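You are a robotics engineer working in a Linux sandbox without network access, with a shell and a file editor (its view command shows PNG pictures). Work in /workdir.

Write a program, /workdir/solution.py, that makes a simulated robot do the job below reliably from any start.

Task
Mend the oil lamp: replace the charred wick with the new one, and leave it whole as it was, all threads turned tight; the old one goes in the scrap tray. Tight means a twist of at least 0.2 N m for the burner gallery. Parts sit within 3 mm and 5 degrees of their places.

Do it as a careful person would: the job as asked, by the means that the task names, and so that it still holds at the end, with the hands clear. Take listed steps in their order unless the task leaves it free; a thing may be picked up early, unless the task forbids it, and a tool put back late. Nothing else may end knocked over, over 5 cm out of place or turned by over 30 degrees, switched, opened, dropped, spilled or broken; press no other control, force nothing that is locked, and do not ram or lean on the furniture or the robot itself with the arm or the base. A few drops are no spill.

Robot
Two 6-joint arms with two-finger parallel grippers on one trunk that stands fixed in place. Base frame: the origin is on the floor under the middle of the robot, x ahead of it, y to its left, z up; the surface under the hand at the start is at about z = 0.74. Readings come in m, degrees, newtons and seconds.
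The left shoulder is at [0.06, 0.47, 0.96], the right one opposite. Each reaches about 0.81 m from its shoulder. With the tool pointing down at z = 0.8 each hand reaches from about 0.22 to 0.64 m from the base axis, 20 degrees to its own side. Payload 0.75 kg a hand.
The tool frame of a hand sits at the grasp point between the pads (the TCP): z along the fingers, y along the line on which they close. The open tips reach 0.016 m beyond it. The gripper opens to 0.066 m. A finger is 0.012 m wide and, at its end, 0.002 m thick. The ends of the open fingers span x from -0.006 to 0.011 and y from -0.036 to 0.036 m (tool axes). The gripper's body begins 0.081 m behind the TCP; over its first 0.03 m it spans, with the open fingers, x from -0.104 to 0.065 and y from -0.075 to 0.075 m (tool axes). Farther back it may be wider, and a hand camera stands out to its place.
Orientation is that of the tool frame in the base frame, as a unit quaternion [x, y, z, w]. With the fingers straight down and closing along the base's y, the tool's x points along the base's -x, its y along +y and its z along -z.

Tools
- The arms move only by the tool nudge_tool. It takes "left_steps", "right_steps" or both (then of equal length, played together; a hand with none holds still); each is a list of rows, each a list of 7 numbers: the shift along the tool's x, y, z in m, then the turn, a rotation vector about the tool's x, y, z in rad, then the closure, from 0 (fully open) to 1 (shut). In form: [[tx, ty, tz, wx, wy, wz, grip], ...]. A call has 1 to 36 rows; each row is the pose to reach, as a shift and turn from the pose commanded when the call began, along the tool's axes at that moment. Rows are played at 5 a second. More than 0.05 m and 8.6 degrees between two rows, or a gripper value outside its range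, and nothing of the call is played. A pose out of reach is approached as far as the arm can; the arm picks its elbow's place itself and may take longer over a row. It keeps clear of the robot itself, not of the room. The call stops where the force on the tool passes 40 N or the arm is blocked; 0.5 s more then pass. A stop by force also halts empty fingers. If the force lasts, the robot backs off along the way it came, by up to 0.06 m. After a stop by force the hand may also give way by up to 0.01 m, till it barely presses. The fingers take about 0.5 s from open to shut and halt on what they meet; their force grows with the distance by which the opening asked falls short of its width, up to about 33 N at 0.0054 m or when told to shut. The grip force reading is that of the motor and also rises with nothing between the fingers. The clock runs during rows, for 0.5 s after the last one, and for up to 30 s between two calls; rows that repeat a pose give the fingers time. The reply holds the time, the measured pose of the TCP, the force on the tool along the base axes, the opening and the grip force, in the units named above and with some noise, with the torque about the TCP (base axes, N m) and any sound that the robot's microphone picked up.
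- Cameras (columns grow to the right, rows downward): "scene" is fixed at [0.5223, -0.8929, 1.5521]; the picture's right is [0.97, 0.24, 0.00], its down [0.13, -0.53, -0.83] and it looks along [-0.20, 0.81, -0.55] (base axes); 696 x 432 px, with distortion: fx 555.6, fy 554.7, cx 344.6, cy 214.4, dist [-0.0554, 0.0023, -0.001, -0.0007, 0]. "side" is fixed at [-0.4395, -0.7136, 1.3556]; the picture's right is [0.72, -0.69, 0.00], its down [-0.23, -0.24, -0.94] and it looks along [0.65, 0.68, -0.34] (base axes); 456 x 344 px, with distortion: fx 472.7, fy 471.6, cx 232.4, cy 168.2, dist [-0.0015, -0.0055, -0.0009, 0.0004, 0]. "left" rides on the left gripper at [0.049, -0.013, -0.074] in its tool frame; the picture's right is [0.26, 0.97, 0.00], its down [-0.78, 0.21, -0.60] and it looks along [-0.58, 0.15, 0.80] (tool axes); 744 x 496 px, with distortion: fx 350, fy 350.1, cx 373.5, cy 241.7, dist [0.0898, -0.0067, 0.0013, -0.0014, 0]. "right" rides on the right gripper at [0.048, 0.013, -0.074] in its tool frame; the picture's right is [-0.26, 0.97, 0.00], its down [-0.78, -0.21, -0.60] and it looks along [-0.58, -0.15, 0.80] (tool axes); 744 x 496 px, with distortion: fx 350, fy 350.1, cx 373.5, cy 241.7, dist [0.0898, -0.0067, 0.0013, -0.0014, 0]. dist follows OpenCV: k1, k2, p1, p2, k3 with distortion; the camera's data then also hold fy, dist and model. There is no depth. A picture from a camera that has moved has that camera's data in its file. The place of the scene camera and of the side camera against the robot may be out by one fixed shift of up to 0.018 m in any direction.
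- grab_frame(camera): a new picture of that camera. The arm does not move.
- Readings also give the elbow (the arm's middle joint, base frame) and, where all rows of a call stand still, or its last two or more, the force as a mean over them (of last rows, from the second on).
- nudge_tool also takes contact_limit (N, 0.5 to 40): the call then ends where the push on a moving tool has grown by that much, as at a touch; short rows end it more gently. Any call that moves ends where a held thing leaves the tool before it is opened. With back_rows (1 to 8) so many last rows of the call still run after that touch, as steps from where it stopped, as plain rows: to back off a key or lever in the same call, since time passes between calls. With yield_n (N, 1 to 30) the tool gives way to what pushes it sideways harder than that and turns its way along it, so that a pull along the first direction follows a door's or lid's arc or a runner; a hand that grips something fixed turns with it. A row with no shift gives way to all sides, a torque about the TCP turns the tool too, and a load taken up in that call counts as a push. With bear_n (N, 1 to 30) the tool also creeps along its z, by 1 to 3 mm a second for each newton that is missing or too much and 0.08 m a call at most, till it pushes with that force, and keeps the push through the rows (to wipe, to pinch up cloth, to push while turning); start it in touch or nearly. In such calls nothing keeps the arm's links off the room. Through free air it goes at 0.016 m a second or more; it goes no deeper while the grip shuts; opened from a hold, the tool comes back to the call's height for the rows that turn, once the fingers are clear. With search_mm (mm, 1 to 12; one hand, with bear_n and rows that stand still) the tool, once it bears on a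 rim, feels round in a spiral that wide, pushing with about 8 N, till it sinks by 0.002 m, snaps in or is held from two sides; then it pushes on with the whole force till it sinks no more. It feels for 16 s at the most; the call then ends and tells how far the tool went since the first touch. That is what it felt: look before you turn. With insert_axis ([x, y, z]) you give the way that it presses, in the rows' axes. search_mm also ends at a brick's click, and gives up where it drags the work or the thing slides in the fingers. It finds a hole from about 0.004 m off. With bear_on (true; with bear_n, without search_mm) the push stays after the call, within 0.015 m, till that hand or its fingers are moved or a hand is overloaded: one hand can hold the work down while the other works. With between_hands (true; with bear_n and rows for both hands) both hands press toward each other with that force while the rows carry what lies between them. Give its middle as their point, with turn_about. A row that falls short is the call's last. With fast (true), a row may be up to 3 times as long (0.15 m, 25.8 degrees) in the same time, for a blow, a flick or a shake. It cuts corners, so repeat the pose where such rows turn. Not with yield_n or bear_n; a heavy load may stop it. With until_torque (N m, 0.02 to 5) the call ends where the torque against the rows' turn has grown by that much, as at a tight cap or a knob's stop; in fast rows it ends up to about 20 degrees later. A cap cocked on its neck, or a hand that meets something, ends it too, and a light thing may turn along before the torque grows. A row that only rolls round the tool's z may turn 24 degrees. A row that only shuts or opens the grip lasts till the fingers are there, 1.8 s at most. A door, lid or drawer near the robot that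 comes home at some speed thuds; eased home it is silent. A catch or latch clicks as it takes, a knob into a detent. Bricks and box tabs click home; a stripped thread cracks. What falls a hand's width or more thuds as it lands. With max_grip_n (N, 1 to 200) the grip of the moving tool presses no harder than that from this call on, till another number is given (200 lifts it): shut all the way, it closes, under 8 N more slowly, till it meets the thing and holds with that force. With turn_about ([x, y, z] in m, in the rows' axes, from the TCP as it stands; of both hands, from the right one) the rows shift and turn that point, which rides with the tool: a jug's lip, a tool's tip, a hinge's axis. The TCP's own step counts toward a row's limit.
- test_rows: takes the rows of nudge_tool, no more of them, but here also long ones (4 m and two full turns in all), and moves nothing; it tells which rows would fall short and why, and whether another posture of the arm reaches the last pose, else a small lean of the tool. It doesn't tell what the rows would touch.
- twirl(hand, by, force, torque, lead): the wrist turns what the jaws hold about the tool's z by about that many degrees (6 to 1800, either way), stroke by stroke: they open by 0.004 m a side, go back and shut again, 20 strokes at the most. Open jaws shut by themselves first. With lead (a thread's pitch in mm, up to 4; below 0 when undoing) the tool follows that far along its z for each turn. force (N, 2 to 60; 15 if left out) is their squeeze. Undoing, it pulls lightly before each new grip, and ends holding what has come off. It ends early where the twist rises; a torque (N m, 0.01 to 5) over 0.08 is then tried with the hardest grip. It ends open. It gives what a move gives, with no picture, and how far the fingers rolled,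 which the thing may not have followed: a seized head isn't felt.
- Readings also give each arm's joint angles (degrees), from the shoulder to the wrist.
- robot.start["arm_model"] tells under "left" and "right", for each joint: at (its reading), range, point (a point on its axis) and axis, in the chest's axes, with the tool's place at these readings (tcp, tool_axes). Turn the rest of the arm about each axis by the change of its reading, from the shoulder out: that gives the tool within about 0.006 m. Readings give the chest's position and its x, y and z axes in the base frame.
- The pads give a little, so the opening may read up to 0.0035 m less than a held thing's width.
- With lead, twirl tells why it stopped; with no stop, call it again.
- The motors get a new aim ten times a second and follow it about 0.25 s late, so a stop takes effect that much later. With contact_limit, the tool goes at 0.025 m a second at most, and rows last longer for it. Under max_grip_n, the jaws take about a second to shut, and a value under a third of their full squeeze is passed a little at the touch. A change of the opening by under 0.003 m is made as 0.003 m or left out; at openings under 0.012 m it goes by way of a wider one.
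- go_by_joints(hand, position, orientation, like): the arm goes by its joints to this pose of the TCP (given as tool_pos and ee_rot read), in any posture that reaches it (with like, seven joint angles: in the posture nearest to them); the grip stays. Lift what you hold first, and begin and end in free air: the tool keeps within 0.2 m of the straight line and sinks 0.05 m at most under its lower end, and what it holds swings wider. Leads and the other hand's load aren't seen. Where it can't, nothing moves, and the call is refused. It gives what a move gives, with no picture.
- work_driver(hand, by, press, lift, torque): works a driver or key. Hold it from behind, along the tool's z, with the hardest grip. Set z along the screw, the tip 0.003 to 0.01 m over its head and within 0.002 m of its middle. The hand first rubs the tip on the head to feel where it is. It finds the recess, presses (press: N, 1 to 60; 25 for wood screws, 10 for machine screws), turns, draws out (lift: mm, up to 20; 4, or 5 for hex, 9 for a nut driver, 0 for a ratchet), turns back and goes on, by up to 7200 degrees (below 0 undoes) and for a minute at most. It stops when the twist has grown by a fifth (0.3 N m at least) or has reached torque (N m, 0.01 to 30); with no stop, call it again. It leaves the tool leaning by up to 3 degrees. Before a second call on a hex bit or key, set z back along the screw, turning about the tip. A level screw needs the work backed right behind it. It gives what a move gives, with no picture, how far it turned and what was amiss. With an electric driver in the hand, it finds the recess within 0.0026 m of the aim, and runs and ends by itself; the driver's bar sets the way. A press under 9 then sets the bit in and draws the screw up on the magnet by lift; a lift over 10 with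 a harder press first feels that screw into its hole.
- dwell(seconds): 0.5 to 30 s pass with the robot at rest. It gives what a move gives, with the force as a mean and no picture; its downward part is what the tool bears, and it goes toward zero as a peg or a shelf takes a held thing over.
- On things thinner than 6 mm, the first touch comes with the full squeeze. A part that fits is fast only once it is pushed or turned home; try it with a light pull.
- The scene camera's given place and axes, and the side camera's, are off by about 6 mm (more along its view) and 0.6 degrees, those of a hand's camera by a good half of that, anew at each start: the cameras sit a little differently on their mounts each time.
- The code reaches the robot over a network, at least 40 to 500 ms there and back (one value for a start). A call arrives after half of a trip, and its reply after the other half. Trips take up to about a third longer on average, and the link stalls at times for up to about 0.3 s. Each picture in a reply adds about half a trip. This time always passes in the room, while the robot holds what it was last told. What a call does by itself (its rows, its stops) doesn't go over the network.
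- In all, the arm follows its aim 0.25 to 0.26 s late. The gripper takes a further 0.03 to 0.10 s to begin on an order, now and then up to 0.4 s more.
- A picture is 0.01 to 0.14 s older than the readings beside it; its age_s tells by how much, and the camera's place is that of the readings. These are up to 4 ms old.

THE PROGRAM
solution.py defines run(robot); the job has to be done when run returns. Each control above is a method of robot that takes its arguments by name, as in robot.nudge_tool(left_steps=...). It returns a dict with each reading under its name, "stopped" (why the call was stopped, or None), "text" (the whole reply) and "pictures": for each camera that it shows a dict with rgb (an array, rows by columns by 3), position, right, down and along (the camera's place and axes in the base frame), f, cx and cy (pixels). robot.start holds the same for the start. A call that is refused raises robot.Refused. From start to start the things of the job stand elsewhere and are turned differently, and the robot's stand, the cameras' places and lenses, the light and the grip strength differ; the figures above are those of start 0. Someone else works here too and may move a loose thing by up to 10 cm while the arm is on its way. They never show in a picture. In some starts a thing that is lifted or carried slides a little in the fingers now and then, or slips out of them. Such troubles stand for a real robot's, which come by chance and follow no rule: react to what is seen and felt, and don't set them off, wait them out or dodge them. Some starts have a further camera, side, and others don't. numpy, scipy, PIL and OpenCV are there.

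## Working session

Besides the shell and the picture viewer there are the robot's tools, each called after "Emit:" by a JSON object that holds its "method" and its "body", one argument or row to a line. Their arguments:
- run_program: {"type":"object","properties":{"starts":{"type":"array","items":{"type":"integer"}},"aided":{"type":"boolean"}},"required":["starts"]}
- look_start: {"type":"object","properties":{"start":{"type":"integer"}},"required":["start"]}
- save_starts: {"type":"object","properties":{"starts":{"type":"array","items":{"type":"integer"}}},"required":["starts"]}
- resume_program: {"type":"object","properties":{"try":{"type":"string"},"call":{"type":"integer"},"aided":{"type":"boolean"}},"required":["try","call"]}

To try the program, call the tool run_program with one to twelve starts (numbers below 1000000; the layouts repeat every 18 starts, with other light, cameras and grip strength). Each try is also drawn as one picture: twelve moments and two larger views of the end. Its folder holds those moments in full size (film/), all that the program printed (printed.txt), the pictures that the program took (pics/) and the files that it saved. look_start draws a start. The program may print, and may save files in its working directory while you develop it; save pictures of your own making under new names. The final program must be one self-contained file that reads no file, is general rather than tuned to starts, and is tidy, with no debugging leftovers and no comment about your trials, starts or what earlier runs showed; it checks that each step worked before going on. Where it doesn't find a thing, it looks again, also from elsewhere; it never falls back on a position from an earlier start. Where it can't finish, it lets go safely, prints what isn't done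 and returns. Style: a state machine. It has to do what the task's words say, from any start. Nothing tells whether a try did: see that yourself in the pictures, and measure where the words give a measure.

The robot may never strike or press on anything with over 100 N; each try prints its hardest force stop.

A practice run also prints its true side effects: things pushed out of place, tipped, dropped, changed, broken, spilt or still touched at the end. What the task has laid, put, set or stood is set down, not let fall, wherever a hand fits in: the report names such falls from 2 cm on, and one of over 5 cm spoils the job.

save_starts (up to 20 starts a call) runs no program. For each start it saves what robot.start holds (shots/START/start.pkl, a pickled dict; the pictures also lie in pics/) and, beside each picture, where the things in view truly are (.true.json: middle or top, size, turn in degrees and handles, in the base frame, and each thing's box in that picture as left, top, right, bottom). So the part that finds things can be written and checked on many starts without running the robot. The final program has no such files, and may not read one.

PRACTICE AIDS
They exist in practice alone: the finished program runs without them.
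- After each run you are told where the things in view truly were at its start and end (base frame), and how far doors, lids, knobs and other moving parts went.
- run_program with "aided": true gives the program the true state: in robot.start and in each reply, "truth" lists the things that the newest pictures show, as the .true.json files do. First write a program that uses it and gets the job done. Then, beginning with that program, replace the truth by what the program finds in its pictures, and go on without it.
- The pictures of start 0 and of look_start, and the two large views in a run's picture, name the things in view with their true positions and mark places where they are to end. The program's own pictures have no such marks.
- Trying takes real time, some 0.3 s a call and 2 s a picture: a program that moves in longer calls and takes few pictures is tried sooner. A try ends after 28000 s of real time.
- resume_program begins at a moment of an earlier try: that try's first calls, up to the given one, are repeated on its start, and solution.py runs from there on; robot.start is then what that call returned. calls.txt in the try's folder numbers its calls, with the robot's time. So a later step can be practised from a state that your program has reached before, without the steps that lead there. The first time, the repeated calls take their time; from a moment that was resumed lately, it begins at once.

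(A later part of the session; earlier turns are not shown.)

```bash
cd /workdir; cat src/b_vision.py
```

```text
# ---------------------------------------------------------------- pictures

def sample(image, uv):
    flat = uv.reshape(-1, 2).astype(np.float32)
    padded = np.resize(flat, (len(flat) // 1024 + 1, 1024, 2))
    values = cv2.remap(image, padded, None, cv2.INTER_LINEAR, borderMode=cv2.BORDER_REPLICATE)
    return values.reshape((-1,) + image.shape[2:])[:len(flat)].reshape(uv.shape[:-1] + image.shape[2:])


def distinct(uv, cell):
    """The numbers of some of these pixels, one for each cell of the picture that has any."""
    return np.unique(np.floor(uv / cell) @ [1, 1e4], return_index=True)[1]


def warmth(rgb):
    """High on brass and wood, below zero on the blue mat."""
    return (rgb[..., 0] - rgb[..., 2]) / (rgb.sum(-1) + 30)


def redness(rgb):
    return (rgb[..., 0] - 2 * rgb[..., 1] + rgb[..., 2]) / (rgb.sum(-1) + 30)


def like_brass(rgb):
    return (warmth(rgb) > 0.13) & (redness(rgb) < 0.33 * warmth(rgb))


def like_mat(rgb):
    return (warmth(rgb) < -0.035) & (rgb.sum(-1) > 130) & (rgb.sum(-1) < 420)


def like_tray(rgb):
    return (redness(rgb) > 0.09) & (redness(rgb) > 0.6 * warmth(rgb))


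def brassy(colours):
    return np.mean(like_brass(colours)) > 0.2


def sooty(colours):
    return np.percentile(colours.min(1), 85) < 85


def pale(colours):
    return not sooty(colours)


def grey(colours):
    return np.median(warmth(colours)) < 0.06


def glassy(colours):
    """As green as the mat but less blue: the chimney, seen from its side."""
    return np.mean((redness(colours) < -0.008) & (abs(warmth(colours) + 0.012) < 0.04) & (colours.min(1) > 80)) > 0.4


def white_balance(rgb):
    """The gain of each colour that makes the picture's palest parts a neutral light grey."""
    pixels = rgb.reshape(-1, 3).astype(np.float32)
    return 200 / np.median(pixels[pixels.min(1) >= np.percentile(pixels.min(1), 88)], 0)


def edge_field(rgb, blur=0):
    """Each pixel's edge as a vector at twice its angle, of length near 1 for any clear edge."""
    soft = np.sqrt(rgb + 5)
    soft = cv2.GaussianBlur(soft, (0, 0), blur) if blur else soft
    gx, gy = cv2.Sobel(soft, cv2.CV_32F, 1, 0) / 8, cv2.Sobel(soft, cv2.CV_32F, 0, 1) / 8
    size = np.sqrt((gx * gx + gy * gy).sum(2))
    knee = 0.15 / (1 + blur)
    return np.stack([(gx * gx - gy * gy).sum(2), 2 * (gx * gy).sum(2)], -1) / (size * (size + knee) + 1e-6)[..., None]


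def stated_pose(data):
    axes = np.array([data["right"], data["down"], data["along"]]).T
    return Pose(data["position"], Rotation.from_matrix(axes).as_matrix())


class Picture:
    """One picture of a hand's camera. Its pose and the tool's are set by the hand that took it."""

    def __init__(self, data, gain):
        self.rgb = cv2.GaussianBlur((data["rgb"] * gain).astype(np.float32), (0, 0), 0.6)
        self.focal = np.array([data["f"], data.get("fy", data["f"])])
        self.centre = np.array([data["cx"], data["cy"]])
        self.dist = np.array(data.get("dist", np.zeros(5)), float)
        self.size = np.array(self.rgb.shape[1::-1])
        self.pose = self.tool = self.q = None
        self.gap = 0.0
        self.fitted = False
        self.fields = {}
        self.fingers = np.zeros(self.rgb.shape[:2], np.float32)

    def project(self, points, camera=None):
        camera = camera or self.pose
        local = (points - camera.p) @ camera.R
        depth = np.maximum(local[..., 2], 1e-3)
        x, y = local[..., 0] / depth, local[..., 1] / depth
        k1, k2, p1, p2, k3 = self.dist
        r2 = np.minimum(x * x + y * y, 3.0)
        grow = 1 + r2 * (k1 + r2 * (k2 + r2 * k3))
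        uv = np.stack([x * grow + 2 * p1 * x * y + p2 * (r2 + 2 * x * x),
                       y * grow + 2 * p2 * x * y + p1 * (r2 + 2 * y * y)], -1)
        return np.clip(uv, -20, 20) * self.focal + self.centre

    def rays(self, uv):
        K = np.array([[self.focal[0], 0, self.centre[0]], [0, self.focal[1], self.centre[1]], [0, 0, 1]])
        xy = cv2.undistortPoints(np.array(uv, float).reshape(-1, 1, 2), K, self.dist).reshape(-1, 2)
        return np.c_[xy, np.ones(len(xy))] @ self.pose.R.T

    def on_level(self, uv, z):
        rays = self.rays(uv)
        return self.pose.p + rays * ((z - self.pose.p[2]) / np.minimum(rays[:, 2], -1e-3))[:, None]

    def inside(self, uv):
        return np.all((uv > 3) & (uv < self.size - 4), -1)

    def mask_fingers(self, mount, gap):
        self.gap = gap
        mask = np.zeros(self.fingers.shape, np.uint8)
        for side in (-1, 1):
            corners = finger_corners(gap, side, 68 * MM)
            rim = np.vstack([np.linspace(a, b, 12) for a, b in zip(corners, np.roll(corners, -1, 0))])
            cv2.fillConvexPoly(mask, cv2.convexHull(self.project(rim, mount).astype(np.int32)), 1)
        self.fingers = cv2.dilate(mask, np.ones((9, 9))).astype(np.float32)

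    def shows(self, points):
        """Which points lie in the picture and are not behind a finger."""
        uv = self.project(points)
        between = abs((points - self.tool.p) @ self.tool.R[:, 1]) < self.gap / 2 - 0.3 * MM
        return self.inside(uv) & (between | (sample(self.fingers, uv) < 0.5))

    def overlooks(self, points):
        """Which points it shows steeply enough from above to find a part there."""
        return self.shows(points) & (apart(points, self.pose.p) < 1.15 * (self.pose.p[2] - points[..., 2]))

    def top_view(self, z, cell):
        """The picture laid onto a level of the work area: the cells' places, colours, and which are in view."""
        x, y = np.arange(0.1, 0.7, cell), np.arange(-0.45, 0.65, cell)
        places = lattice(x, y, [z]).reshape(len(x), len(y), 3)
        uv = self.project(places)
        return places, sample(self.rgb, uv), self.inside(uv) & (sample(self.fingers, uv) < 0.5)

    def frame(self, edges, camera=None):
        """The edges' pixels and outward normals."""
        uv = self.project(edges.at, camera)
        along = self.project(edges.at + 1e-4 * edges.along, camera) - uv
        normal = unit(np.c_[along[:, 1], -along[:, 0]])
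        outward = np.sum(normal * (self.project(edges.at + 1e-4 * edges.out, camera) - uv), 1)
        return uv, np.where(outward[:, None] < 0, -normal, normal)

    def snap(self, uv, normal, spread, kind):
        """How far along each normal the likeliest edge of this kind lies, and whether there is one."""
        reach = np.ceil(1.5 * spread + 0.5) + 2
        steps = np.arange(-reach, reach + 0.1, 0.5)
        colours = sample(self.rgb, uv[:, None] + normal[:, None] * steps[:, None])
        inner, outer, steps = colours[:, :-8], colours[:, 8:], steps[4:-4]
        slope = np.linalg.norm(colours[:, 5:-3] - colours[:, 3:-5], axis=2)
        fit = np.clip(slope / (1.2 if kind == "any" else 2.5) - 1, 0, 1)
        if kind == "warm":
            fit *= np.clip((warmth(inner) - warmth(outer)) / 0.12 - 0.5, 0, 1) * ~like_tray(inner)
        elif kind == "dark":
            fit *= (inner.mean(2) < 75) & (outer.mean(2) > inner.mean(2) + 6)
        peak = np.zeros(slope.shape, bool)
        peak[:, 1:-1] = (slope[:, 1:-1] >= slope[:, :-2]) & (slope[:, 1:-1] > slope[:, 2:])
        score = fit * peak * np.sqrt(slope) * np.exp(-0.5 * (steps / spread) ** 2)
        rows, best = np.arange(len(uv)), np.clip(score.argmax(1), 1, len(steps) - 2)
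        a, b, c = slope[rows, best - 1], slope[rows, best], slope[rows, best + 1]
        offset = steps[best] + np.clip(0.25 * (a - c) / np.minimum(a - 2 * b + c, -1e-6), -0.5, 0.5)
        return offset, score[rows, best] > 0.3

    def support(self, uv, normal, blur=0, smear=0):
        """From 1 where the picture has an edge across the normal to -1 where it has one along it.

        The picture may be blurred before its edges are taken, and they may be smeared afterwards."""
        if (blur, smear) not in self.fields:
            field = edge_field(self.rgb, blur)
            if smear:
                field = cv2.GaussianBlur(field * (1 - self.fingers[..., None]), (0, 0), smear)
                field[[0, -1]] = field[:, [0, -1]] = 0
            self.fields[blur, smear] = field
        field = sample(self.fields[blur, smear], uv)
        return field[..., 0] * (normal[..., 0] ** 2 - normal[..., 1] ** 2) + field[..., 1] * 2 * normal.prod(-1)

    @cached_property
    def warm_edges(self):
        """All pixels where brass or wood borders on the mat, with their normals."""
        smooth = cv2.GaussianBlur(warmth(self.rgb), (0, 0), 0.8)
        gx, gy = cv2.Sobel(smooth, cv2.CV_32F, 1, 0), cv2.Sobel(smooth, cv2.CV_32F, 0, 1)
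        v, u = np.nonzero(cv2.Canny((gx * 1250).astype(np.int16), (gy * 1250).astype(np.int16), 150, 300,
                                    L2gradient=True) * (self.fingers == 0))
        uv, normal = np.c_[u, v].astype(float), -unit(np.c_[gx[v, u], gy[v, u]])
        inner, outer = sample(self.rgb, uv - 1.5 * normal), sample(self.rgb, uv + 4 * normal)
        keep = (like_mat(outer) & (warmth(inner) > warmth(outer) + 0.13) & (warmth(inner) > 0.06)
                & (redness(inner) < 0.33 * warmth(inner)))
        return uv[keep], normal[keep]


def pose_jacobian(picture, points, normal, pivot, camera=None):
    """Pixels along the normals per shift of the points and per turn about the pivot."""
    uv = picture.project(points, camera)
    shift = np.stack([np.sum((picture.project(points + d, camera) - uv) * normal, 1) for d in np.eye(3) * 1e-5], 1)
    return np.c_[shift, np.cross(points - pivot, shift)] / 1e-5


def robust_step(jacobian, offset, weight, state, prior_info, scale):
    """One reweighted Gauss-Newton step on a state with a zero-mean prior; gives the step and the information."""
    step = np.zeros(len(state))
    for _ in range(3):
        w = weight / (1 + ((offset - jacobian @ step) / scale) ** 2)
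        info = jacobian.T @ (jacobian * w[:, None]) + prior_info
        step = np.linalg.solve(info, jacobian.T @ (w * offset) - prior_info @ state)
    return step, info


def fit_mount(picture, mount, gap):
    """The camera's true place on the hand, from the outline of the fingers."""
    edges = finger_edges(gap, 12 * MM)
    uv, normal = picture.frame(edges, mount)
    grid = np.arange(-12, 12.1, 0.75) * MM
    shifts = lattice(grid, grid, grid)
    moved = picture.project(edges.at[::2] - shifts[:, None], mount)
    light = np.log(picture.rgb.mean(2) + 10)
    contrast = sample(light, moved + 3 * normal[::2]) - sample(light, moved - 3 * normal[::2])
    state = np.r_[shifts[np.clip(contrast, -0.4, 0.4).sum(1).argmax()], np.zeros(3)]
    prior = np.diag(np.repeat([5 * MM, 0.3 * DEG], 3) ** -2.0)
    edges = finger_edges(gap, 30 * MM)
    for spread in (5, 3, 2, 1, 1):
        camera = mount.plus(state)
        uv, normal = picture.frame(edges, camera)
        offset, found = picture.snap(uv, normal, spread, "dark")
        jacobian = -pose_jacobian(picture, edges.at, normal, camera.p, camera)
        state += robust_step(jacobian, offset, found * 1.0, state, prior, 0.4 * spread)[0]
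    return mount.plus(state), np.mean(found & (abs(offset) < 0.8))


def match_site(picture, mat, lamp, hidden, spread, rough):
    """Match the edges of the mat and the lamp to those of the picture, at most about spread pixels away.

    Gives, for each match: the pixels that it moves for a change of the camera's pose (6 numbers), the mat's
    (x, y, turn) and the lamp's (x, y); the pixels that it is off; its weight; and whether it is the mat's."""
    eye = picture.pose.p - lamp.p
    outline = LAMP.edges(eye, 1.5 * MM)
    beside = outline.at + 1.5 * MM * unit(outline.out) - eye
    against_mat = ~LAMP.hides(eye - beside * eye[2] / np.minimum(beside[:, 2:], -MM), eye)
    outline = outline[against_mat & (apart(outline.at, 0) > 42 * MM)].placed(lamp)
    border = mat_edges(4 * MM).placed(mat)
    edges = Edges.join([outline, border[~LAMP.hides(border.at - lamp.p, eye)]])
    keep = picture.shows(edges.at) & ~hidden(edges.at, picture.pose.p)
    edges, is_mat = edges[keep], (np.arange(len(edges)) >= len(outline))[keep]
    uv, normal = picture.frame(edges)
    moves = pose_jacobian(picture, edges.at, normal, picture.pose.p)
    of_mat = np.c_[moves[:, :2], np.cross(edges.at - mat.p, moves[:, :3])[:, 2]]
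    jacobian = np.c_[-moves, of_mat * is_mat[:, None], moves[:, :2] * ~is_mat[:, None]]
    if rough and len(uv) and len(picture.warm_edges[0]):
        seen, seen_normal = picture.warm_edges
        stretch = 3 * spread + 10
        distance, k = cKDTree(np.c_[uv, stretch * normal]).query(np.c_[seen, stretch * seen_normal])
        weight = 0.5 / spread ** 2 / (1 + (distance / (spread + 3)) ** 2) ** 2
        return jacobian[k], np.sum((seen - uv[k]) * normal[k], 1), weight, is_mat[k]
    offset, found = picture.snap(uv, normal, spread, "warm")
    return jacobian, offset, found * np.where(is_mat, 1.0, 0.5), is_mat


def visible_edges(picture, shape, pose, hidden, step):
    edges = shape.edges(pose.inv().apply(picture.pose.p), step).placed(pose)
    return edges[picture.shows(edges.at) & ~hidden(edges.at, picture.pose.p)]


def fit_part(picture, shape, guess, slack, tilt, hidden):
    """Fit a part's pose to its edges; slack (along the base axes) and tilt tell how far off the guess may be.

    Gives the pose and the share of its edge points that the picture bears out."""
    top = Pose(UP * shape.rims[0, 1])
    start, state, into_base = guess @ top, np.zeros(6), block_diag(np.eye(3), guess.R)
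    spreads = np.r_[slack, tilt, tilt, 1e-4]
    pixel = np.linalg.norm(start.p - picture.pose.p) / picture.focal[0]
    units = np.repeat([pixel, 2 * pixel / shape.height], 3)

    def pose_at(state):
        return start.plus(into_base @ state) @ top.inv()

    def scan(state, reach, blur):
        """The best state on a grid round this one; with no turn in the grid, by the part's upper end alone."""
        edges, centre = visible_edges(picture, shape, pose_at(state), hidden, 7 * pixel), start.p + state[:3]
        edges = edges if reach[3] else edges[(centre - edges.at) @ guess.R[:, 2] < 45 * MM]
        if len(edges) < 12:
            return state
        counts = np.minimum(np.round(reach / (units * (1 + blur))), 12)
        steps = lattice(*(np.arange(-n, n + 1) / max(n, 1) for n in counts)) * reach
        moved = edges.at + steps[:, None, :3] + np.cross(steps[:, None, 3:] @ guess.R.T, edges.at - centre)
        score = picture.support(picture.project(moved), picture.frame(edges)[1], blur).mean(1)
        return state + steps[np.argmax(score - 0.006 * np.sum(((state + steps) / spreads) ** 2, 1))]

    shifts, turns = 2.5 * spreads * [1, 1, 1, 0, 0, 0], 2.5 * spreads * [0, 0, 0, 1, 1, 0]
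    state = scan(scan(state, shifts, 1.2), np.minimum(shifts, 3 * units), 0)
    state = scan(state, turns, 0.6)
    for spread in (3, 2, 1.5, 1, 1):
        edges = visible_edges(picture, shape, pose_at(state), hidden, 3 * pixel)
        if len(edges) < 20:
            return guess, 0.0
        uv, normal = picture.frame(edges)
        offset, found = picture.snap(uv, normal, spread, "any")
        jacobian = pose_jacobian(picture, edges.at, normal, start.p + state[:3]) @ into_base
        state = state + robust_step(jacobian, offset, found * 1.0, state, np.diag(spreads ** -2.0), 0.4 * spread)[0]
    agree = found & (abs(offset) < 0.9) & (picture.support(uv + normal * offset[:, None], normal) > 0.25)
    return pose_at(state), float(agree[distinct(uv, 3.5)].mean())


def likely_poses(picture, shape, places, reach, tilts):
    """Poses of a part that rests, so tilted, within reach of these places; first those that best suit the edges."""
    cell, options = 1.5 * MM + shape.height / 25, []
    grid = np.linspace(-reach, reach, int(2 * reach / cell) + 2)
    shifts = lattice(grid, grid, [0])
    for place in places:
        for tilt in tilts:
            for heading in np.linspace(0, 2 * np.pi, 1 + int(24 * abs(np.sin(tilt)) ** 0.5), endpoint=False):
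                pose = shape.resting(place, heading, tilt)
                edges = shape.edges(pose.inv().apply(picture.pose.p), cell).placed(pose)
                edges = edges[distinct(picture.project(edges.at), 1.8 * cell / MM)]
                left = (edges.at - pose.p) @ np.cross(pose.R[:, 2], pose.p - picture.pose.p) > 0
                support = picture.support(picture.project(edges.at + shifts[:, None]), picture.frame(edges)[1],
                                          smear=0.5 * cell / MM)
                score = np.minimum(support @ left, support @ ~left) / np.sqrt(len(edges) + 1)
                options.append((score.max(), pose.shifted(shifts[score.argmax()])))
    return [pose for _, pose in sorted(options, key=lambda option: -option[0])]


def correlate(image, kernel):
    return cv2.filter2D(image.astype(np.float32), -1, kernel.astype(np.float32), borderType=cv2.BORDER_CONSTANT)


def find_mat(pictures):
    """Roughly where the mat lies: the place of its outline that holds most of its colour and least of the table's."""
    cell, blue, white = 4 * MM, False, False
    for picture in pictures:
        places, colours, seen = picture.top_view(MAT_Z, cell)
        blue, white = blue | seen & like_mat(colours), white | seen & (colours.min(-1) > 150)
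    score = correlate(blue - 0.5 * white, np.ones(np.round(2 * MAT_HALF / cell).astype(int))) * cell ** 2
    return Pose(places[score > score.max() - 1e-4].mean(0)) if score.max() > 0.02 else None


def on_mat(mat, places, margin=0.0):
    return np.all(abs(mat.inv().apply(places)[..., :2]) < MAT_HALF - margin, -1)


def find_lamp(picture, mat):
    """Roughly where the lamp stands: a brass disc of its size on the mat."""
    cell = 3 * MM
    places, colours, seen = picture.top_view(MAT_Z + 45 * MM, cell)
    side = np.arange(-29, 30) * cell
    radius = np.hypot(side, side[:, None])
    disc, ring = radius < 48 * MM, (radius > 66 * MM) & (radius < 85 * MM)
    brass = correlate(seen & like_brass(colours), disc / disc.sum())
    score = (brass + 0.6 * correlate(seen & like_mat(colours), ring / ring.sum())) * (brass > 0.5) * on_mat(mat, places)
    return Pose(places.reshape(-1, 3)[score.argmax()] - UP * 45 * MM) if score.max() > 0.85 else None


def find_tray(picture):
    """The middle of the red tray, if enough of it is in view to tell."""
    places, colours, seen = picture.top_view(MAT_Z + 14 * MM, 2 * MM)
    red = cv2.morphologyEx((seen & like_tray(colours)).astype(np.uint8), cv2.MORPH_OPEN, np.ones((3, 3)))
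    for outline in sorted(cv2.findContours(red, cv2.RETR_EXTERNAL, cv2.CHAIN_APPROX_NONE)[0], key=len)[::-1]:
        (col, row), sides, _ = cv2.minAreaRect(outline)
        if np.all(abs(np.sort(sides) * 2 * MM - TRAY_SIZE) < 13 * MM):
            return Pose(places[int(round(row)), int(round(col))] - UP * 14 * MM)
    return None
```

```bash
cd /workdir; cat src/c_arm.py
```

```text
# ---------------------------------------------------------------- arms

class Chain:
    """An arm's kinematics as its motors see it; angles in radians."""
    MASSES = np.array([0, 0, 0.7, 0.35, 0.3, 0.65])     # kg, lumped at the joints

    def __init__(self, start, name):
        model, chest = start["arm_model"][name], np.array(start["chest position"])
        self.used = [i for i, axis in enumerate(model["axis"]) if np.linalg.norm(axis) > 0.5]
        self.rest = np.radians(model["at"])[self.used]
        self.limits = np.radians(model["range"])[self.used]
        self.axes = unit(np.array(model["axis"])[self.used])
        self.points = np.array(model["point"])[self.used] + chest
        self.tool = Pose(model["tcp"] + chest, Rotation.from_matrix(np.array(model["tool_axes"]).T).as_matrix())
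        self.shoulder = self.points[1]

    def links(self, q):
        """The tool's pose, and the axis and the place of each joint."""
        link, axes, points = Pose(), [], []
        for axis, point, angle in zip(self.axes, self.points, q - self.rest):
            axes.append(link.R @ axis)
            points.append(link.apply(point))
            turn = rot(axis * angle)
            link = link @ Pose(point - turn @ point, turn)
        return link @ self.tool, np.array(axes), np.array(points)

    def forward(self, q):
        """The tool's pose and the Jacobian at the TCP."""
        tool, axes, points = self.links(q)
        return tool, np.c_[np.cross(axes, tool.p - points), axes].T

    def weight(self, q):
        """The torque that the arm's own weight puts on each joint."""
        _, axes, points = self.links(q)
        return np.array([np.cross(self.MASSES[j:] @ (points[j:] - points[j]), -9.81 * UP) @ axes[j] for j in range(6)])

    def inverse(self, pose, q):
        """The joint angles next to q that give the pose, or None."""
        scale = np.repeat([1.0, 0.2], 3)
        for _ in range(30):
            tool, jacobian = self.forward(q)
            error, jacobian = pose.minus(tool) * scale, jacobian * scale[:, None]
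            if np.linalg.norm(error) < 2e-6:
                return q
            step = jacobian.T @ np.linalg.solve(jacobian @ jacobian.T + 2e-6 * np.eye(6), error)
            q = np.clip(q + step * min(1, 0.3 / abs(step).max()), *self.limits.T)
        return None


class Hand:
    """One arm with its gripper and camera. Its poses are the true ones, not those that the motors read.

    The error of the reading (joint zeros, the place of the arm's base, the camera's mount) is learnt from
    the pictures, and the joints' friction from every free move."""
    ERROR_SPREAD = np.r_[np.array([0.7, 0.7, 0.7, 2.5, 3, 3.5]) * DEG, np.array([3, 3, 15]) * MM,
                         np.array([0.6, 0.6, 0.3]) * DEG, [0.4 * MM] * 3, [0.2 * DEG] * 3]
    ERROR_DRIFT = np.r_[[0.01 * DEG] * 6, [0.05 * MM] * 3, [0.005 * DEG] * 3, np.zeros(6)]
    LOCAL_SPREAD = np.repeat([0.3 * MM, 0.05 * DEG], 3)              # what that leaves unexplained at any one pose
    STIFFNESS = np.array([45.0, 265.0, 227.0, 78.0, 37.0, 10.4])     # N m per rad
    FRICTION = np.array([0.1, 0.5, 0.3, 0.05, 0.16, 0.05]) * DEG     # lag of a joint behind its command
    LOAD_FRICTION = np.array([0, 0.09, 0.02, 0, 0, 0]) * DEG         # more of it for each N m of weight
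    SAG = np.array([0, 0.17, 0.13, 0, 0.2, 0]) * DEG                 # for each N m of weight
    SHOWN_FRICTION = np.array([0.2, 0.8, 0.8, 0.1, 0.1, 0.04])       # N m
    OPENING = 66 * MM

    def __init__(self, robot, name):
        self.robot, self.name = robot, name
        self.chain = Chain(robot.start, name)
        self.q = self.chain.rest.copy()
        self.reply = robot.start
        self.closure = 0.0
        self.error, self.local = np.zeros(18), np.zeros(6)
        self.lag_middle, self.lag_half = np.zeros(6), self.FRICTION.copy()
        self.command = self.q_command = None
        self.resync()
        data = robot.start["pictures"][name]
        self.gain = white_balance(data["rgb"])
        self.stated_mount = self.chain.tool.inv() @ stated_pose(data)
        self.mount, self.mount_quality = fit_mount(Picture(data, self.gain), self.stated_mount, self.gap)

    # ----- where the hand truly is

    def base(self, error):
        return Pose(error[6:9]).shifted(self.chain.shoulder) @ Pose(R=rot(error[9:12])) @ Pose(-self.chain.shoulder)

    def tool_at(self, q, error, local):
        return (self.base(error) @ self.chain.forward(q + error[:6])[0]).plus(local)

    def camera_jacobian(self, q):
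        """How the camera's pose changes with the arm's 18 errors and the 6 local ones."""
        poses = [self.tool_at(q, e[:18], e[18:]) @ self.mount.plus(e[12:18])
                 for e in np.r_[self.error, self.local] + 1e-6 * np.eye(25, 24)]
        return np.stack([pose.minus(poses[-1]) for pose in poses[:-1]], 1) / 1e-6

    @property
    def pose(self):
        return self.tool_at(self.q, self.error, self.local)

    @property
    def gap(self):
        return self.reply[self.name + "_finger_gap"]

    @property
    def wrench(self):
        force = self.reply.get(self.name + "_mean force", self.reply[self.name + "_ft_force"])
        return np.r_[force, self.reply[self.name + "_ft_torque"]]

    @property
    def roll(self):
        """How far the wrist is turned from its middle, anticlockwise seen from above."""
        return self.q[5] * self.roll_sense

    @property
    def roll_sense(self):
        return np.sign(self.chain.forward(self.q)[1][5, 5])

    def azimuth(self, place):
        return bearing(place - self.chain.shoulder)

    def joints_for(self, pose, near=None):
        near = self.q if near is None else near
        q = self.chain.inverse(self.base(self.error).inv() @ pose.plus(-self.local), near + self.error[:6])
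        return None if q is None else q - self.error[:6]

    def joints_along(self, poses, q):
        """The joint angles that lead on from q through the poses, or None if the arm cannot follow them."""
        way = [q]
        for pose in poses:
            way.append(self.joints_for(pose, way[-1]))
            if way[-1] is None or abs(way[-1] - way[-2]).max() > 40 * DEG:
                return None
        return way

    def reaches(self, pose, bend=22 * DEG):
        """Whether the pose can be held with the elbow still bent by that much and no joint at its end."""
        q = self.joints_for(pose, self.chain.rest)
        return (q is not None and q[2] > bend and abs(q[3]) < 80 * DEG and q[4] > 15 * DEG
                and np.all((q > self.chain.limits[:, 0] + 4 * DEG) & (q < self.chain.limits[:, 1] - 4 * DEG)))

    def read(self, reply):
        """Take the joint angles from a reply, sharpened by its finer reading of the TCP's place."""
        self.reply = reply
        q = np.radians(reply[self.name + "_joint angles"])[self.chain.used]
        tool, jacobian = self.chain.forward(q)
        J = jacobian[:3]
        self.q = q + J.T @ np.linalg.solve(J @ J.T + 0.01 * np.eye(3), reply[self.name + "_tool_pos"] - tool.p)

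    def snapshot(self):
        data = self.robot.grab_frame(camera=self.name)["pictures"][self.name]
        q = self.chain.inverse(stated_pose(data) @ self.stated_mount.inv(), self.q)
        self.q = self.q if q is None else q
        picture = Picture(data, self.gain)
        if self.mount_quality < 0.8 and self.closure == 0:
            self.mount, self.mount_quality = max((self.mount, self.mount_quality),
                                                 fit_mount(picture, self.stated_mount, self.gap), key=lambda f: f[1])
        picture.q = self.q
        picture.mask_fingers(self.mount.plus(self.error[12:18]), self.gap)
        self.place(picture)
        return picture

    def place(self, picture):
        picture.tool = self.tool_at(picture.q, self.error, self.local)
        picture.pose = picture.tool @ self.mount.plus(self.error[12:18])

    # ----- motion

    def play(self, commands, **options):
        """Send commanded joint angles, one set a row; tells whether all were played."""
        while commands:
            batch, commands = commands[:36], commands[36:]
            poses = [self.chain.forward(q)[0] for q in batch]
            steps = [self.command.inv() @ pose for pose in poses]
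            rows = [[*map(float, step.p), *map(float, rotvec(step.R)), float(self.closure)] for step in steps]
            self.read(self.robot.nudge_tool(**{self.name + "_steps": rows}, **options))
            self.command, self.q_command = poses[-1], batch[-1]
            if self.reply["stopped"]:
                self.resync()
                return False
        return True

    def resync(self):
        """At rest, and after a stop, the robot commands what bears the arm and the twist that it reads."""
        self.q_command = self.q - self.SAG * self.chain.weight(self.q)
        self.q_command[5] -= self.wrench[5] * self.roll_sense / self.STIFFNESS[5]
        self.command = self.chain.forward(self.q_command)[0]

    def friction(self, q):
        """The middle and the half width of the band by which each joint lags behind its command."""
        weight = self.chain.weight(q)
        return self.lag_middle - self.SAG * weight, self.lag_half + self.LOAD_FRICTION * abs(weight)

    def follow(self, poses, push=0.0, hold=3, learn=True):
        """Go through the poses, a row each, leading every joint by its friction; push is a force to bear down with."""
        targets = self.joints_along(poses, self.q)
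        if targets is None:
            raise Trouble("a pose is out of the %s arm's reach" % self.name)
        moving = abs(np.array(targets) - self.q).max(0) > 0.02 * DEG
        middle, half = self.friction(self.q)
        side = np.clip((self.q_command - self.q - middle) / half, -1, 1) * moving
        commands, run = [self.q_command], np.zeros(6)
        for before, q in zip(targets, targets[1:]):
            step = (q - before) * moving
            run = np.where(run * step < 0, step, run + step)
            side = np.clip(side + step / (0.04 * DEG), -1, 1)
            middle, half = self.friction(q)
            torque = -push * self.chain.forward(q)[1][2]
            lead = middle + half * np.clip(side + 4 * torque / self.SHOWN_FRICTION, -1, 1) + torque / self.STIFFNESS
            commands += self.between(commands[-1], q + lead)
        if not self.play(commands[1:] + commands[-1:] * hold):
            raise Trouble("the %s arm was stopped: %s" % (self.name, self.reply["stopped"]))
        if learn and not push:
            miss = np.clip(targets[-1] - self.q, -0.8 * DEG, 0.8 * DEG) * (abs(run) > 0.1 * DEG)
            self.lag_middle = self.lag_middle + 0.2 * miss
            self.lag_half = np.clip(self.lag_half + 0.07 * miss * np.sign(run), 0.3 * self.FRICTION, 2 * self.FRICTION)

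    def between(self, start, end):
        """The commands that lead from start to end without too long a row."""
        step = self.chain.forward(end)[0].minus(self.chain.forward(start)[0])
        count = int(max(np.linalg.norm(step[:3]) / 0.044, np.linalg.norm(step[3:]) / (8.2 * DEG))) + 1
        return list(np.linspace(start, end, count + 1)[1:])

    def move(self, *goals, speed=0.12, **options):
        """Go straight from goal to goal, starting and ending each leg gently."""
        poses, start = [], self.pose
        for goal in goals:
            step = goal.minus(start)
            rows = max(np.linalg.norm(step[:3]) / (0.2 * speed), np.linalg.norm(step[3:]) / (7 * DEG))
            shares = np.linspace(0, 1, int(1.15 * rows) + 2)[1:]
            poses += [start.plus(step * (s - 0.08 * np.sin(2 * np.pi * s))) for s in shares]
            start = goal
        self.follow(poses, **options)

    def settle(self, goal, point=(0, 0, 0), within=0.4 * MM, tries=6):
        """Correct small misses until a point that rides with the tool is where it should be.

        What is right already is left alone, since every joint that moves comes to rest a little at random."""
        axes = rot(UP * self.azimuth(goal.p))
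        for _ in range(tries):
            pose = self.pose
            place, turn = pose.apply(np.array(point)), goal.minus(pose)[3:]
            miss = (goal.apply(np.array(point)) - place) @ axes
            wrong = abs(miss) > [within, within, 1.5 * MM]
            askew = np.linalg.norm(turn[:2]) > 0.6 * DEG
            if not wrong.any() and not askew:
                return
            wrong[[0, 2]] = wrong[0] or wrong[2]
            self.follow([pose.turned_about(place, turn * askew).shifted(axes @ (miss * wrong))])

    def lower(self, goal, stride):
        """Go down to the goal in short strides; tells whether something held the hand up."""
        start, learnt, usual = self.pose, (self.lag_middle, self.lag_half), 3 * MM
        step = goal.minus(start)
        for share in np.linspace(0, 1, int(abs(step[2]) / stride) + 2)[1:]:
            aim = start.plus(step * share)
            self.move(aim, speed=0.025, learn=stride > 5 * MM)
            lag = self.pose.p[2] - aim.p[2]
            if lag > usual + 7 * MM or self.wrench[2] > (4 if lag > usual + 3 * MM else 6.5):
                self.lag_middle, self.lag_half = learnt
                return True
            usual = np.clip(lag, 0, usual)
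        return False

    def relax(self):
        """Stop pressing on whatever the hand touches."""
        self.follow([self.pose], hold=1, learn=False)

    def twist(self, angle, **options):
        """Turn the last joint alone, anticlockwise seen from above; tells whether it went all the way."""
        end = self.q_command + np.eye(6)[5] * angle * self.roll_sense
        return self.play(list(np.linspace(self.q_command, end, int(abs(angle) / (8.2 * DEG)) + 2)[1:]), **options)

    def shut(self):
        self.closure = 1.0
        self.play([self.q_command] * 6)

    def open(self, gap=OPENING):
        self.closure = float(np.clip(1 - gap / self.OPENING, 0, 1))
        self.play([self.q_command] * 3)
```

```bash
cd /workdir; cat src/d_bench.py
```

```text
# ---------------------------------------------------------------- the bench

class Thing:
    """Something on the bench. It rests on another thing or is held by a hand, and moves with that."""

    def __init__(self, name, shape=None, bulk=()):
        self.name, self.shape = name, shape
        self.bulk = np.array(bulk, float).reshape(-1, 2) * MM      # upright cylinders round it: radius, height
        self.on, self.offset = None, None

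    @property
    def pose(self):
        return self.offset if self.on is None else self.on.pose @ self.offset

    @property
    def middle(self):
        return self.pose.apply(UP * self.bulk[:, 1].max() / 2)

    def put(self, on, pose):
        self.on, self.offset = on, on.pose.inv() @ pose


class Part(Thing):
    """A part of the lamp. Lengths are given in mm, angles in degrees.

    looks: a test of its colours; seat: the height of its foot in the lamp; entry: where its foot is when its narrowest fit begins;
    grip: the height over its foot at which the pads take it; width: the opening that they then read;
    steady: the tilt from which it rocks back onto its foot; lamp_lean, mat_lean: how far the fingers
    may lean while they hold it upright in the lamp and on the mat."""
    PAD = np.array([2.0, 0, 8.0]) * MM      # the middle of the pads in the tool frame

    def __init__(self, name, shape, looks, seat, entry, grip, width, steady=32, lamp_lean=36, mat_lean=45):
        super().__init__(name, shape, [shape.radius / MM, shape.height / MM])
        self.looks = looks
        self.seat, self.entry, self.grip, self.width = seat * MM, entry * MM, grip * MM, width * MM
        self.steady, self.lamp_lean, self.mat_lean = steady * DEG, lamp_lean * DEG, mat_lean * DEG
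        self.hull = np.vstack([circle_edges(shape.radius, z, 10 * MM).at for z in np.linspace(0, shape.height, 3)])

    @property
    def top(self):
        return self.pose.p[2] + self.shape.foot_height(np.pi - self.pose.tilt)

    @property
    def falls(self):
        """The tilts at which it may come to rest when it falls over; the chimney may lean on something."""
        if self.shape is CHIMNEY:
            return np.array([55, 75, 95, 105]) * DEG
        return [np.pi] if self.shape is GALLERY else [self.shape.lying, np.pi]

    def held(self, lean):
        """Its pose in the tool frame when the fingers lean by that much against its axis.

        Upside down it is taken by its foot. The gallery's axis has to be the wrist's."""
        axes, grip = tool_down(0, lean), self.grip if abs(lean) < 120 * DEG else 4 * MM
        return Pose(UP * grip - axes @ (self.PAD * [self.shape is not GALLERY, 1, 1]), axes).inv()

    @staticmethod
    def lean(held):
        return np.arctan2(held.R[2, 0], -held.R[2, 2])

    def opening(self, held):
        """How wide the fingers open to take it so."""
        width = self.width if abs(self.lean(held)) < 40 * DEG else max(self.width, 2 * self.shape.radius - 6 * MM)
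        return min(width + 18 * MM, Hand.OPENING)

    def landing(self, held):
        """The tilt at which it is let go when so held: near enough to upright if that can be, else on its side."""
        left = max(abs(self.lean(held)) - self.mat_lean, 0)
        return np.sign(self.lean(held)) * (left if left < self.steady else max(left, self.shape.lying))


class Bench:
    """What is known of the board and the things on it, and one Kalman filter for the places of the mat and
    the lamp (its first five states) and the errors of both arms."""
    GOOD_FIT, CLEAR_FIT = 0.45, 0.58        # for a part where it should be, and for one found anywhere
    TURNS = np.array([0, 15, -15, 30, -30, 45, -45, 60, -60, 75, -75, 90, -90, 110, -110]) * DEG

    def __init__(self, hands):
        self.hands = hands
        self.mat = Thing("mat")
        self.lamp = Thing("lamp", LAMP, [(57, 64), (52, 82), (23, 95), (11, 128)])
        self.tray = Thing("scrap tray", bulk=[(62, 18)])
        self.old_wick = Part("charred wick", WICK, sooty, seat=92, entry=128, grip=25, width=27.4)
        self.new_wick = Part("new wick", WICK, pale, seat=92, entry=128, grip=25, width=27.4)
        self.tube = Part("wick tube", TUBE, grey, seat=95, entry=132, grip=18, width=33.4)
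        self.spreader = Part("flame spreader", SPREADER, brassy, seat=114, entry=128, grip=29, width=30.3, steady=6)
        self.gallery = Part("burner gallery", GALLERY, brassy, seat=87, entry=113, grip=12, width=55.5, lamp_lean=0)
        self.chimney = Part("chimney", CHIMNEY, glassy, seat=104, entry=120, grip=110, width=38, steady=6, mat_lean=62)
        self.burner = [self.tube, self.spreader, self.gallery, self.chimney]
        self.parts = [self.old_wick, self.new_wick] + self.burner
        for part in [self.old_wick] + self.burner:
            part.on, part.offset = self.lamp, Pose(UP * part.seat)
        self.state = np.zeros(5 + 18 * len(hands))
        self.cov = np.diag(np.r_[0.03, 0.15, 3 * DEG, 0.03, 0.03, np.tile(Hand.ERROR_SPREAD, len(hands))] ** 2)

    def known(self, without=()):
        return [thing for thing in [self.lamp, self.tray] + self.parts if thing.offset is not None
                and thing not in without]

    def stack(self):
        """The parts that sit in the lamp, from the bottom up."""
        return [part for part in self.parts if part.on is self.lamp]

    def in_the_way(self, part):
        """The parts that have to come out of the lamp before this one can go in or come out."""
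        return [other for other in self.stack() if other is not part
                and (other.shape is part.shape or self.parts.index(other) > self.parts.index(part))]

    def at_lamp(self, place):
        return apart(place, self.lamp.pose.p) < 30 * MM

    def seated(self, part):
        """Whether the part sits upright in its place in the lamp, or the gallery anywhere on its thread."""
        height = part.pose.p[2] - MAT_Z - part.seat
        return (apart(part.pose.p, self.lamp.pose.p) < 5 * MM and part.pose.upright
                and height < 3 * MM + THREAD_LENGTH * (part is self.gallery))

    def load(self, hand):
        return next((part for part in self.parts if part.on is hand), None)

    # ----- seeing

    def hidden_by(self, things):
        """A test for which points these things hide from an eye."""
        solids = [(thing.shape, thing.pose.inv()) for thing in things if thing.shape]

        def hidden(points, eye):
            return np.any([np.zeros(len(points), bool)]
                          + [shape.hides(into.apply(points), into.apply(eye)) for shape, into in solids], 0)
        return hidden

    def adopt(self, state):
        self.state = state.copy()
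        self.mat.offset = Pose(np.r_[state[:2], MAT_Z], rot(UP * state[2]))
        self.lamp.offset = Pose(np.r_[state[3:5], MAT_Z])
        for hand, error in zip(self.hands, self.state[5:].reshape(-1, 18)):
            hand.error = error

    def centre_mat(self, pictures):
        """Place the mat along its length by its colour, since a single picture may show neither of its ends."""
        mat = find_mat(pictures)
        if mat and abs(mat.p[1] - self.state[1]) > 15 * MM:
            self.adopt(np.r_[self.state[0], mat.p[1], self.state[2:]])

    def doubt_lamp(self, spread):
        self.cov[[3, 4], [3, 4]] += spread ** 2

    def calibrate(self, hand, pictures, rough=False, prior=None):
        """Correct the filter by the edges of the mat and the lamp in these pictures, all at once.

        Tells whether the edges are where they should be; if not, nothing changes."""
        before, size = (self.state, hand.local), len(self.state)
        mean, cov = prior or (self.state, self.cov)
        own, extra = 5 + 18 * self.hands.index(hand) + np.arange(18), 6 * len(pictures)
        prior_info = block_diag(np.linalg.inv(cov), np.diag(np.tile(Hand.LOCAL_SPREAD, len(pictures)) ** -2.0))
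        change, maps = np.r_[self.state - mean, np.zeros(extra)], np.zeros((len(pictures), 11, size + extra))
        maps[:, 6:, :5] = np.eye(5)
        for k, picture in enumerate(pictures):
            maps[k][:6, np.r_[own, size + 6 * k + np.arange(6)]] = hand.camera_jacobian(picture.q)
        coarse = list(np.repeat([40, 28, 20, 14, 10, 7, 5], 2)) if rough else []
        for stage, spread in enumerate(coarse + [7, 4, 2, 1, 1]):
            matches, wide = [], stage < len(coarse)
            for picture, hand.local, into in zip(pictures, change[size:].reshape(-1, 6), maps):
                hand.place(picture)
                jacobian, *rest = match_site(picture, self.mat.pose, self.lamp.pose,
                                             self.hidden_by(self.known([self.lamp])), spread, wide)
                matches.append((jacobian @ into, *rest))
            jacobian, offset, weight, is_mat = map(np.concatenate, zip(*matches))
            step, info = robust_step(jacobian, offset, weight, change, prior_info, spread * (1 if wide else 0.5))
            change = change + step
            self.adopt(mean + change[:size])
        agree = (weight > 0) & (abs(offset) < 1)
        agreed = (all(np.sum(agree & kind) >= 0.3 * np.sum(kind) - 12 for kind in (is_mat, ~is_mat))
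                  and change @ prior_info @ change < 100 + extra * 3)
        if agreed:
            self.cov, hand.local = np.linalg.inv(info)[:size, :size], change[-6:]
            self.cov[own, own] += Hand.ERROR_DRIFT ** 2
        else:
            self.adopt(before[0])
            hand.local = before[1]
        hand.place(pictures[-1])
        return agreed

    def look(self, hand):
        """Take a picture and find the hand's true pose by it. A lamp that has been moved is found again."""
        picture = hand.snapshot()
        picture.fitted = self.calibrate(hand, [picture])
        if not picture.fitted:
            state, cov = self.state, self.cov.copy()
            lamp = find_lamp(picture, self.mat.pose) or self.lamp.pose
            self.adopt(np.r_[state[:3], lamp.p[:2], state[5:]])
            self.doubt_lamp(20 * MM)
            picture.fitted = self.calibrate(hand, [picture], rough=True)
            if not picture.fitted:
                self.adopt(state)
                self.cov = cov
        return picture

    def fit(self, part, picture, guess, slack, tilt):
        return fit_part(picture, part.shape, guess, np.array(slack) * MM, tilt * DEG, self.hidden_by(self.known([part])))

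    def measure(self, part, picture, slack, tilt=0.2):
        """Correct a part's pose by the picture; tells whether it is seen about where it should be."""
        pose, quality = self.fit(part, picture, part.pose, slack, tilt)
        if quality >= self.GOOD_FIT:
            part.put(part.on, pose)
        return quality >= self.GOOD_FIT

    def check(self, part, picture):
        """Measure a part that is about to be taken, wherever the picture shows it; tells whether it does."""
        if not part.pose.upright:
            return self.measure(part, picture, (3, 3, 2), 2) or self.spot(part, picture)
        if part.on is self.lamp:
            return self.measure(part, picture, (1, 1, 0.5))
        return self.measure(part, picture, (3, 3, 0.3)) or self.spot(part, picture)

    def measure_held(self, part, picture):
        """Correct a held part's pose by the picture. It has mostly kept its place, but may have slid or swung."""
        pose, quality = self.fit(part, picture, part.pose, (0.7, 0.7, 1.5), 0.5)
        fits = [(pose, quality + 0.05), self.fit(part, picture, part.pose, (2, 2, 3), 2)]
        if max(quality for _, quality in fits) < 0.62:
            pads, across = part.on.pose.apply(Part.PAD), part.on.pose.R[:, 1]
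            fits += [self.fit(part, picture, part.pose.turned_about(pads, across * swing * DEG), (3, 3, 5), 2.5)
                     for swing in (0, -3, 3, -7, 7, -12, 12, -18, 18)]
        pose, quality = max(fits, key=lambda fit: fit[1])
        if quality >= self.GOOD_FIT:
            part.put(part.on, pose)
        return quality >= self.GOOD_FIT

    def spot(self, thing, picture):
        """Look for the tray or a part, anywhere and in any pose; tells whether it is found."""
        pose = find_tray(picture) if thing is self.tray else self.locate(thing, picture)
        if pose:
            thing.put(self.lamp if self.at_lamp(pose.p) else self.mat, pose)
            if thing is self.old_wick and apart(thing.middle, self.tray.pose.p) < 35 * MM:
                thing.put(self.tray, pose)
        return pose is not None

    def locate(self, part, picture):
        """The pose in which the picture clearly shows the part, or None."""
        best = None, self.CLEAR_FIT
        for guesses, slack, tilt in self.guesses(part, picture):
            fits = [self.fit(part, picture, guess, slack, tilt) for guess in guesses]
            fits.sort(key=lambda fit: -fit[1])
            fits += [self.fit(part, picture, pose, slack / 2, tilt / 2) for pose, _ in fits[:4]]
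            best = max([best] + [fit for fit in fits if self.plausible(part, fit[0], picture)], key=lambda fit: fit[1])
            if best[1] > 0.8:
                break
        return best[0]

    def guesses(self, part, picture):
        """Poses to try, with how far off they may be: standing on the board, caught in the lamp, fallen over."""
        shape, lamp = part.shape, self.lamp.pose.p
        places = self.mat.pose.apply(lattice(np.arange(-0.175, 0.13, 0.05), np.arange(-0.425, 0.43, 0.05), [0]))
        places[:, 2] = self.floor(places, 8 * MM)
        places, slack = places[picture.overlooks(places + UP * 15 * MM)], 1.5 + shape.height / MM / 50

        def best(tilts, count):
            poses = likely_poses(picture, shape, places, 25 * MM, tilts)
            return islice((pose for pose in poses if self.plausible(part, pose, picture)), count)

        yield best([0.0], 4), slack * np.array([1, 1, 0.15]), 0.2
        if picture.overlooks(lamp + UP * part.seat) and not self.in_the_way(part):
            yield [Pose(lamp + UP * height) for height in (part.seat, part.entry)], np.array([1.5, 1.5, 2]), 0.5
            yield [Pose(lamp + UP * (part.seat + shape.foot_height(tilt)), tilted(heading, tilt)) for heading, tilt
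                   in lattice(np.arange(0, 360, 30), [9, 19, 28]) * DEG], np.array([6, 6, 4]), 3
        yield best(part.falls, 24), slack * np.array([1, 1, 1.4 if shape is CHIMNEY else 0.5]), 4

    def plausible(self, part, pose, picture):
        """Whether the part in this pose would be mostly in view, have its colours, and not be inside another thing."""
        points = part.shape.edges(pose.inv().apply(picture.pose.p), 3 * MM).placed(pose).at
        shown = picture.shows(points)
        if shown.mean() < 0.6:
            return False
        uv, middle = picture.project(points[shown]), pose.apply(UP * part.shape.height / 2)
        inner = uv.mean(0) + (uv - uv.mean(0)) * np.resize([0.9, 0.75, 0.5, 0.85, 0.65], (len(uv), 1))
        if not (part is self.chimney and pose.tilt < 35 * DEG or part.looks(sample(picture.rgb, inner))):
            return False
        if self.at_lamp(pose.p):
            return pose.p[2] > MAT_Z + part.seat - 4 * MM
        others = self.known([part, self.tray])
        return (all(apart(middle, other.middle) > other.shape.radius + 0.4 * part.shape.radius for other in others)
                and self.hidden_by(others)(points, picture.pose.p).mean() < 0.3)

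    def tray_surrounds(self, foot, picture):
        """Whether the picture shows the tray's red floor all round this place, as far as it shows it."""
        points = foot + circle_edges(30 * MM, 0, 3 * MM).at
        points = points[picture.shows(points) & ~self.hidden_by(self.known())(points, picture.pose.p)]
        return np.sum(~like_tray(sample(picture.rgb, picture.project(points)))) <= 0.2 * len(points)

    def wick_in_tube(self, picture, height):
        """Whether the charred wick blackens the bore of the held tube at this height."""
        tube = self.tube.pose
        facing = bearing(tube.inv().apply(picture.pose.p)) + np.linspace(-0.6, 0.6, 9)
        wall, bore = (np.median(sample(picture.rgb, picture.project(tube.apply(swept(spot, facing)))))
                      for spot in ([17 * MM, 15 * MM], [-15.3 * MM, height]))
        return bore < 0.22 * wall

    # ----- keeping clear

    def clearance(self, poses, gap, load=None, without=()):
        """The least room that the gripper, and the part that it holds, has at these poses of the tool."""
        hull = gripper_hull(gap)
        over_floor = np.where(hull[:, 2] > -30 * MM, 1.5 * MM, 9 * MM)
        if load:
            hull, over_floor = np.vstack([hull, load.offset.apply(load.hull)]), np.r_[over_floor, [9 * MM] * len(load.hull)]
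        points = np.array([pose.apply(hull) for pose in poses])
        if np.any(points[..., 2] - self.floor(points, 15 * MM) < over_floor):
            return 0.0
        height = points[..., 2] - MAT_Z
        behind_board = MAT_HALF[0] + 25 * MM + 0.35 * height - self.mat.pose.inv().apply(points)[..., 0]
        room = [np.maximum(behind_board, height - BACKDROP_HEIGHT), np.max(points[..., ::2] - STAND_CORNER, -1)]
        for thing in self.known(without):
            if thing.on not in self.hands:
                own = thing.pose.inv().apply(points)
                room += [np.maximum(apart(own, 0) - radius, abs(own[..., 2] - top / 2) - top / 2)
                         for radius, top in thing.bulk]
        return np.min(room)

    def floor(self, places, margin):
        """The height of the board at places that are within the margin of its mat, else that of the table."""
        return np.where(on_mat(self.mat.pose, places, -margin), MAT_Z, TABLE_Z)

    def rise(self, part, foot):
        """How far a part has to go straight up from this place before it can be carried."""
        if not self.at_lamp(foot):
            return 60 * MM
        top = max([MAT_Z + LAMP.height] + [other.top for other in self.stack() if other is not part])
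        return max(top - foot[2], 0) + 15 * MM

    def stance(self, hand, part, held, poses, strained):
        """The best pose of the tool that has the part, so held, in one of these poses; or None.

        A strained one may have less room round it and the arm nearer to full stretch."""
        least, bend = (3 * MM, 24 * DEG) if strained else (6 * MM, 40 * DEG)
        foot, options = poses[0].p, []
        without = [part] + [thing for thing in self.known() if apart(foot, thing.pose.p) < 30 * MM]
        for pose in poses:
            tool, turn = pose @ held.inv(), abs(wrapped(pose.heading - hand.azimuth(foot)))
            room = self.clearance([tool], part.opening(held), without=without)
            if room > least and turn < 140 * DEG:
                options.append((min(room, 22 * MM) - turn * 8 * MM, tool))
        return next((tool for _, tool in sorted(options, key=lambda option: -option[0]) if hand.reaches(tool, bend)
                     and hand.reaches(tool.raised(self.rise(part, foot)), bend - 6 * DEG)), None)

    def to_take(self, hand, part, pose, lean, strained=False):
        """The stance that takes the part from this pose; across one that is tilted the fingers close level."""
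        axis = pose.R[:, 2]
        headings = bearing(axis) + np.array([0, np.pi]) if np.sin(pose.tilt) > 0.087 else hand.azimuth(pose.p) + self.TURNS
        return self.stance(hand, part, part.held(lean), [pose.facing(heading) for heading in headings], strained)

    def to_put(self, hand, part, held, place, strained=False):
        """The stance that puts the part, so held, down at this place."""
        poses = [part.shape.resting(place, heading, part.landing(held)) for heading in hand.azimuth(place) + self.TURNS]
        return self.stance(hand, part, held, poses, strained)

    def route(self, hand, goal):
        """Waypoints that take the hand up, across and down to the goal, no higher than is safe; or None.

        Where it cannot go straight across, it goes by way of a place above the board."""
        gap, load = hand.gap, self.load(hand)

        def free(pose):
            return self.clearance([pose], gap, load) > 10 * MM and hand.reaches(pose, 15 * DEG)

        def open_between(a, b):
            way = [a.plus(b.minus(a) * share) for share in np.linspace(0, 1, 21)[1:]]
            return (self.clearance(way[2:-1:4], gap, load) > 14 * MM and self.clearance(way[1:-2], gap, load) > 14 * MM
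                    and hand.joints_along(way, hand.joints_for(a, hand.chain.rest)))

        ups, overs = (list(filter(free, map(end.raised, np.arange(0, 0.27, 0.015)))) for end in (hand.pose, goal))
        for up, over in sorted(((a, b) for a in ups for b in overs), key=lambda ab: ab[0].p[2] + ab[1].p[2]):
            if open_between(up, over):
                return [up, over, goal]
        places = self.mat.pose.apply(lattice([-0.12, -0.05, 0.02], np.arange(-0.2, 0.21, 0.1), [0.22, 0.3]))
        for place in sorted(places, key=lambda p: np.linalg.norm(p - hand.pose.p) + np.linalg.norm(p - goal.p)):
            via = Pose(place, tool_down(hand.azimuth(place)))
            up = free(via) and next((pose for pose in ups[::2] if open_between(pose, via)), None)
            over = up and next((pose for pose in overs[::2] if open_between(via, pose)), None)
            if over:
                return [up, via, over, goal]
        return None
```

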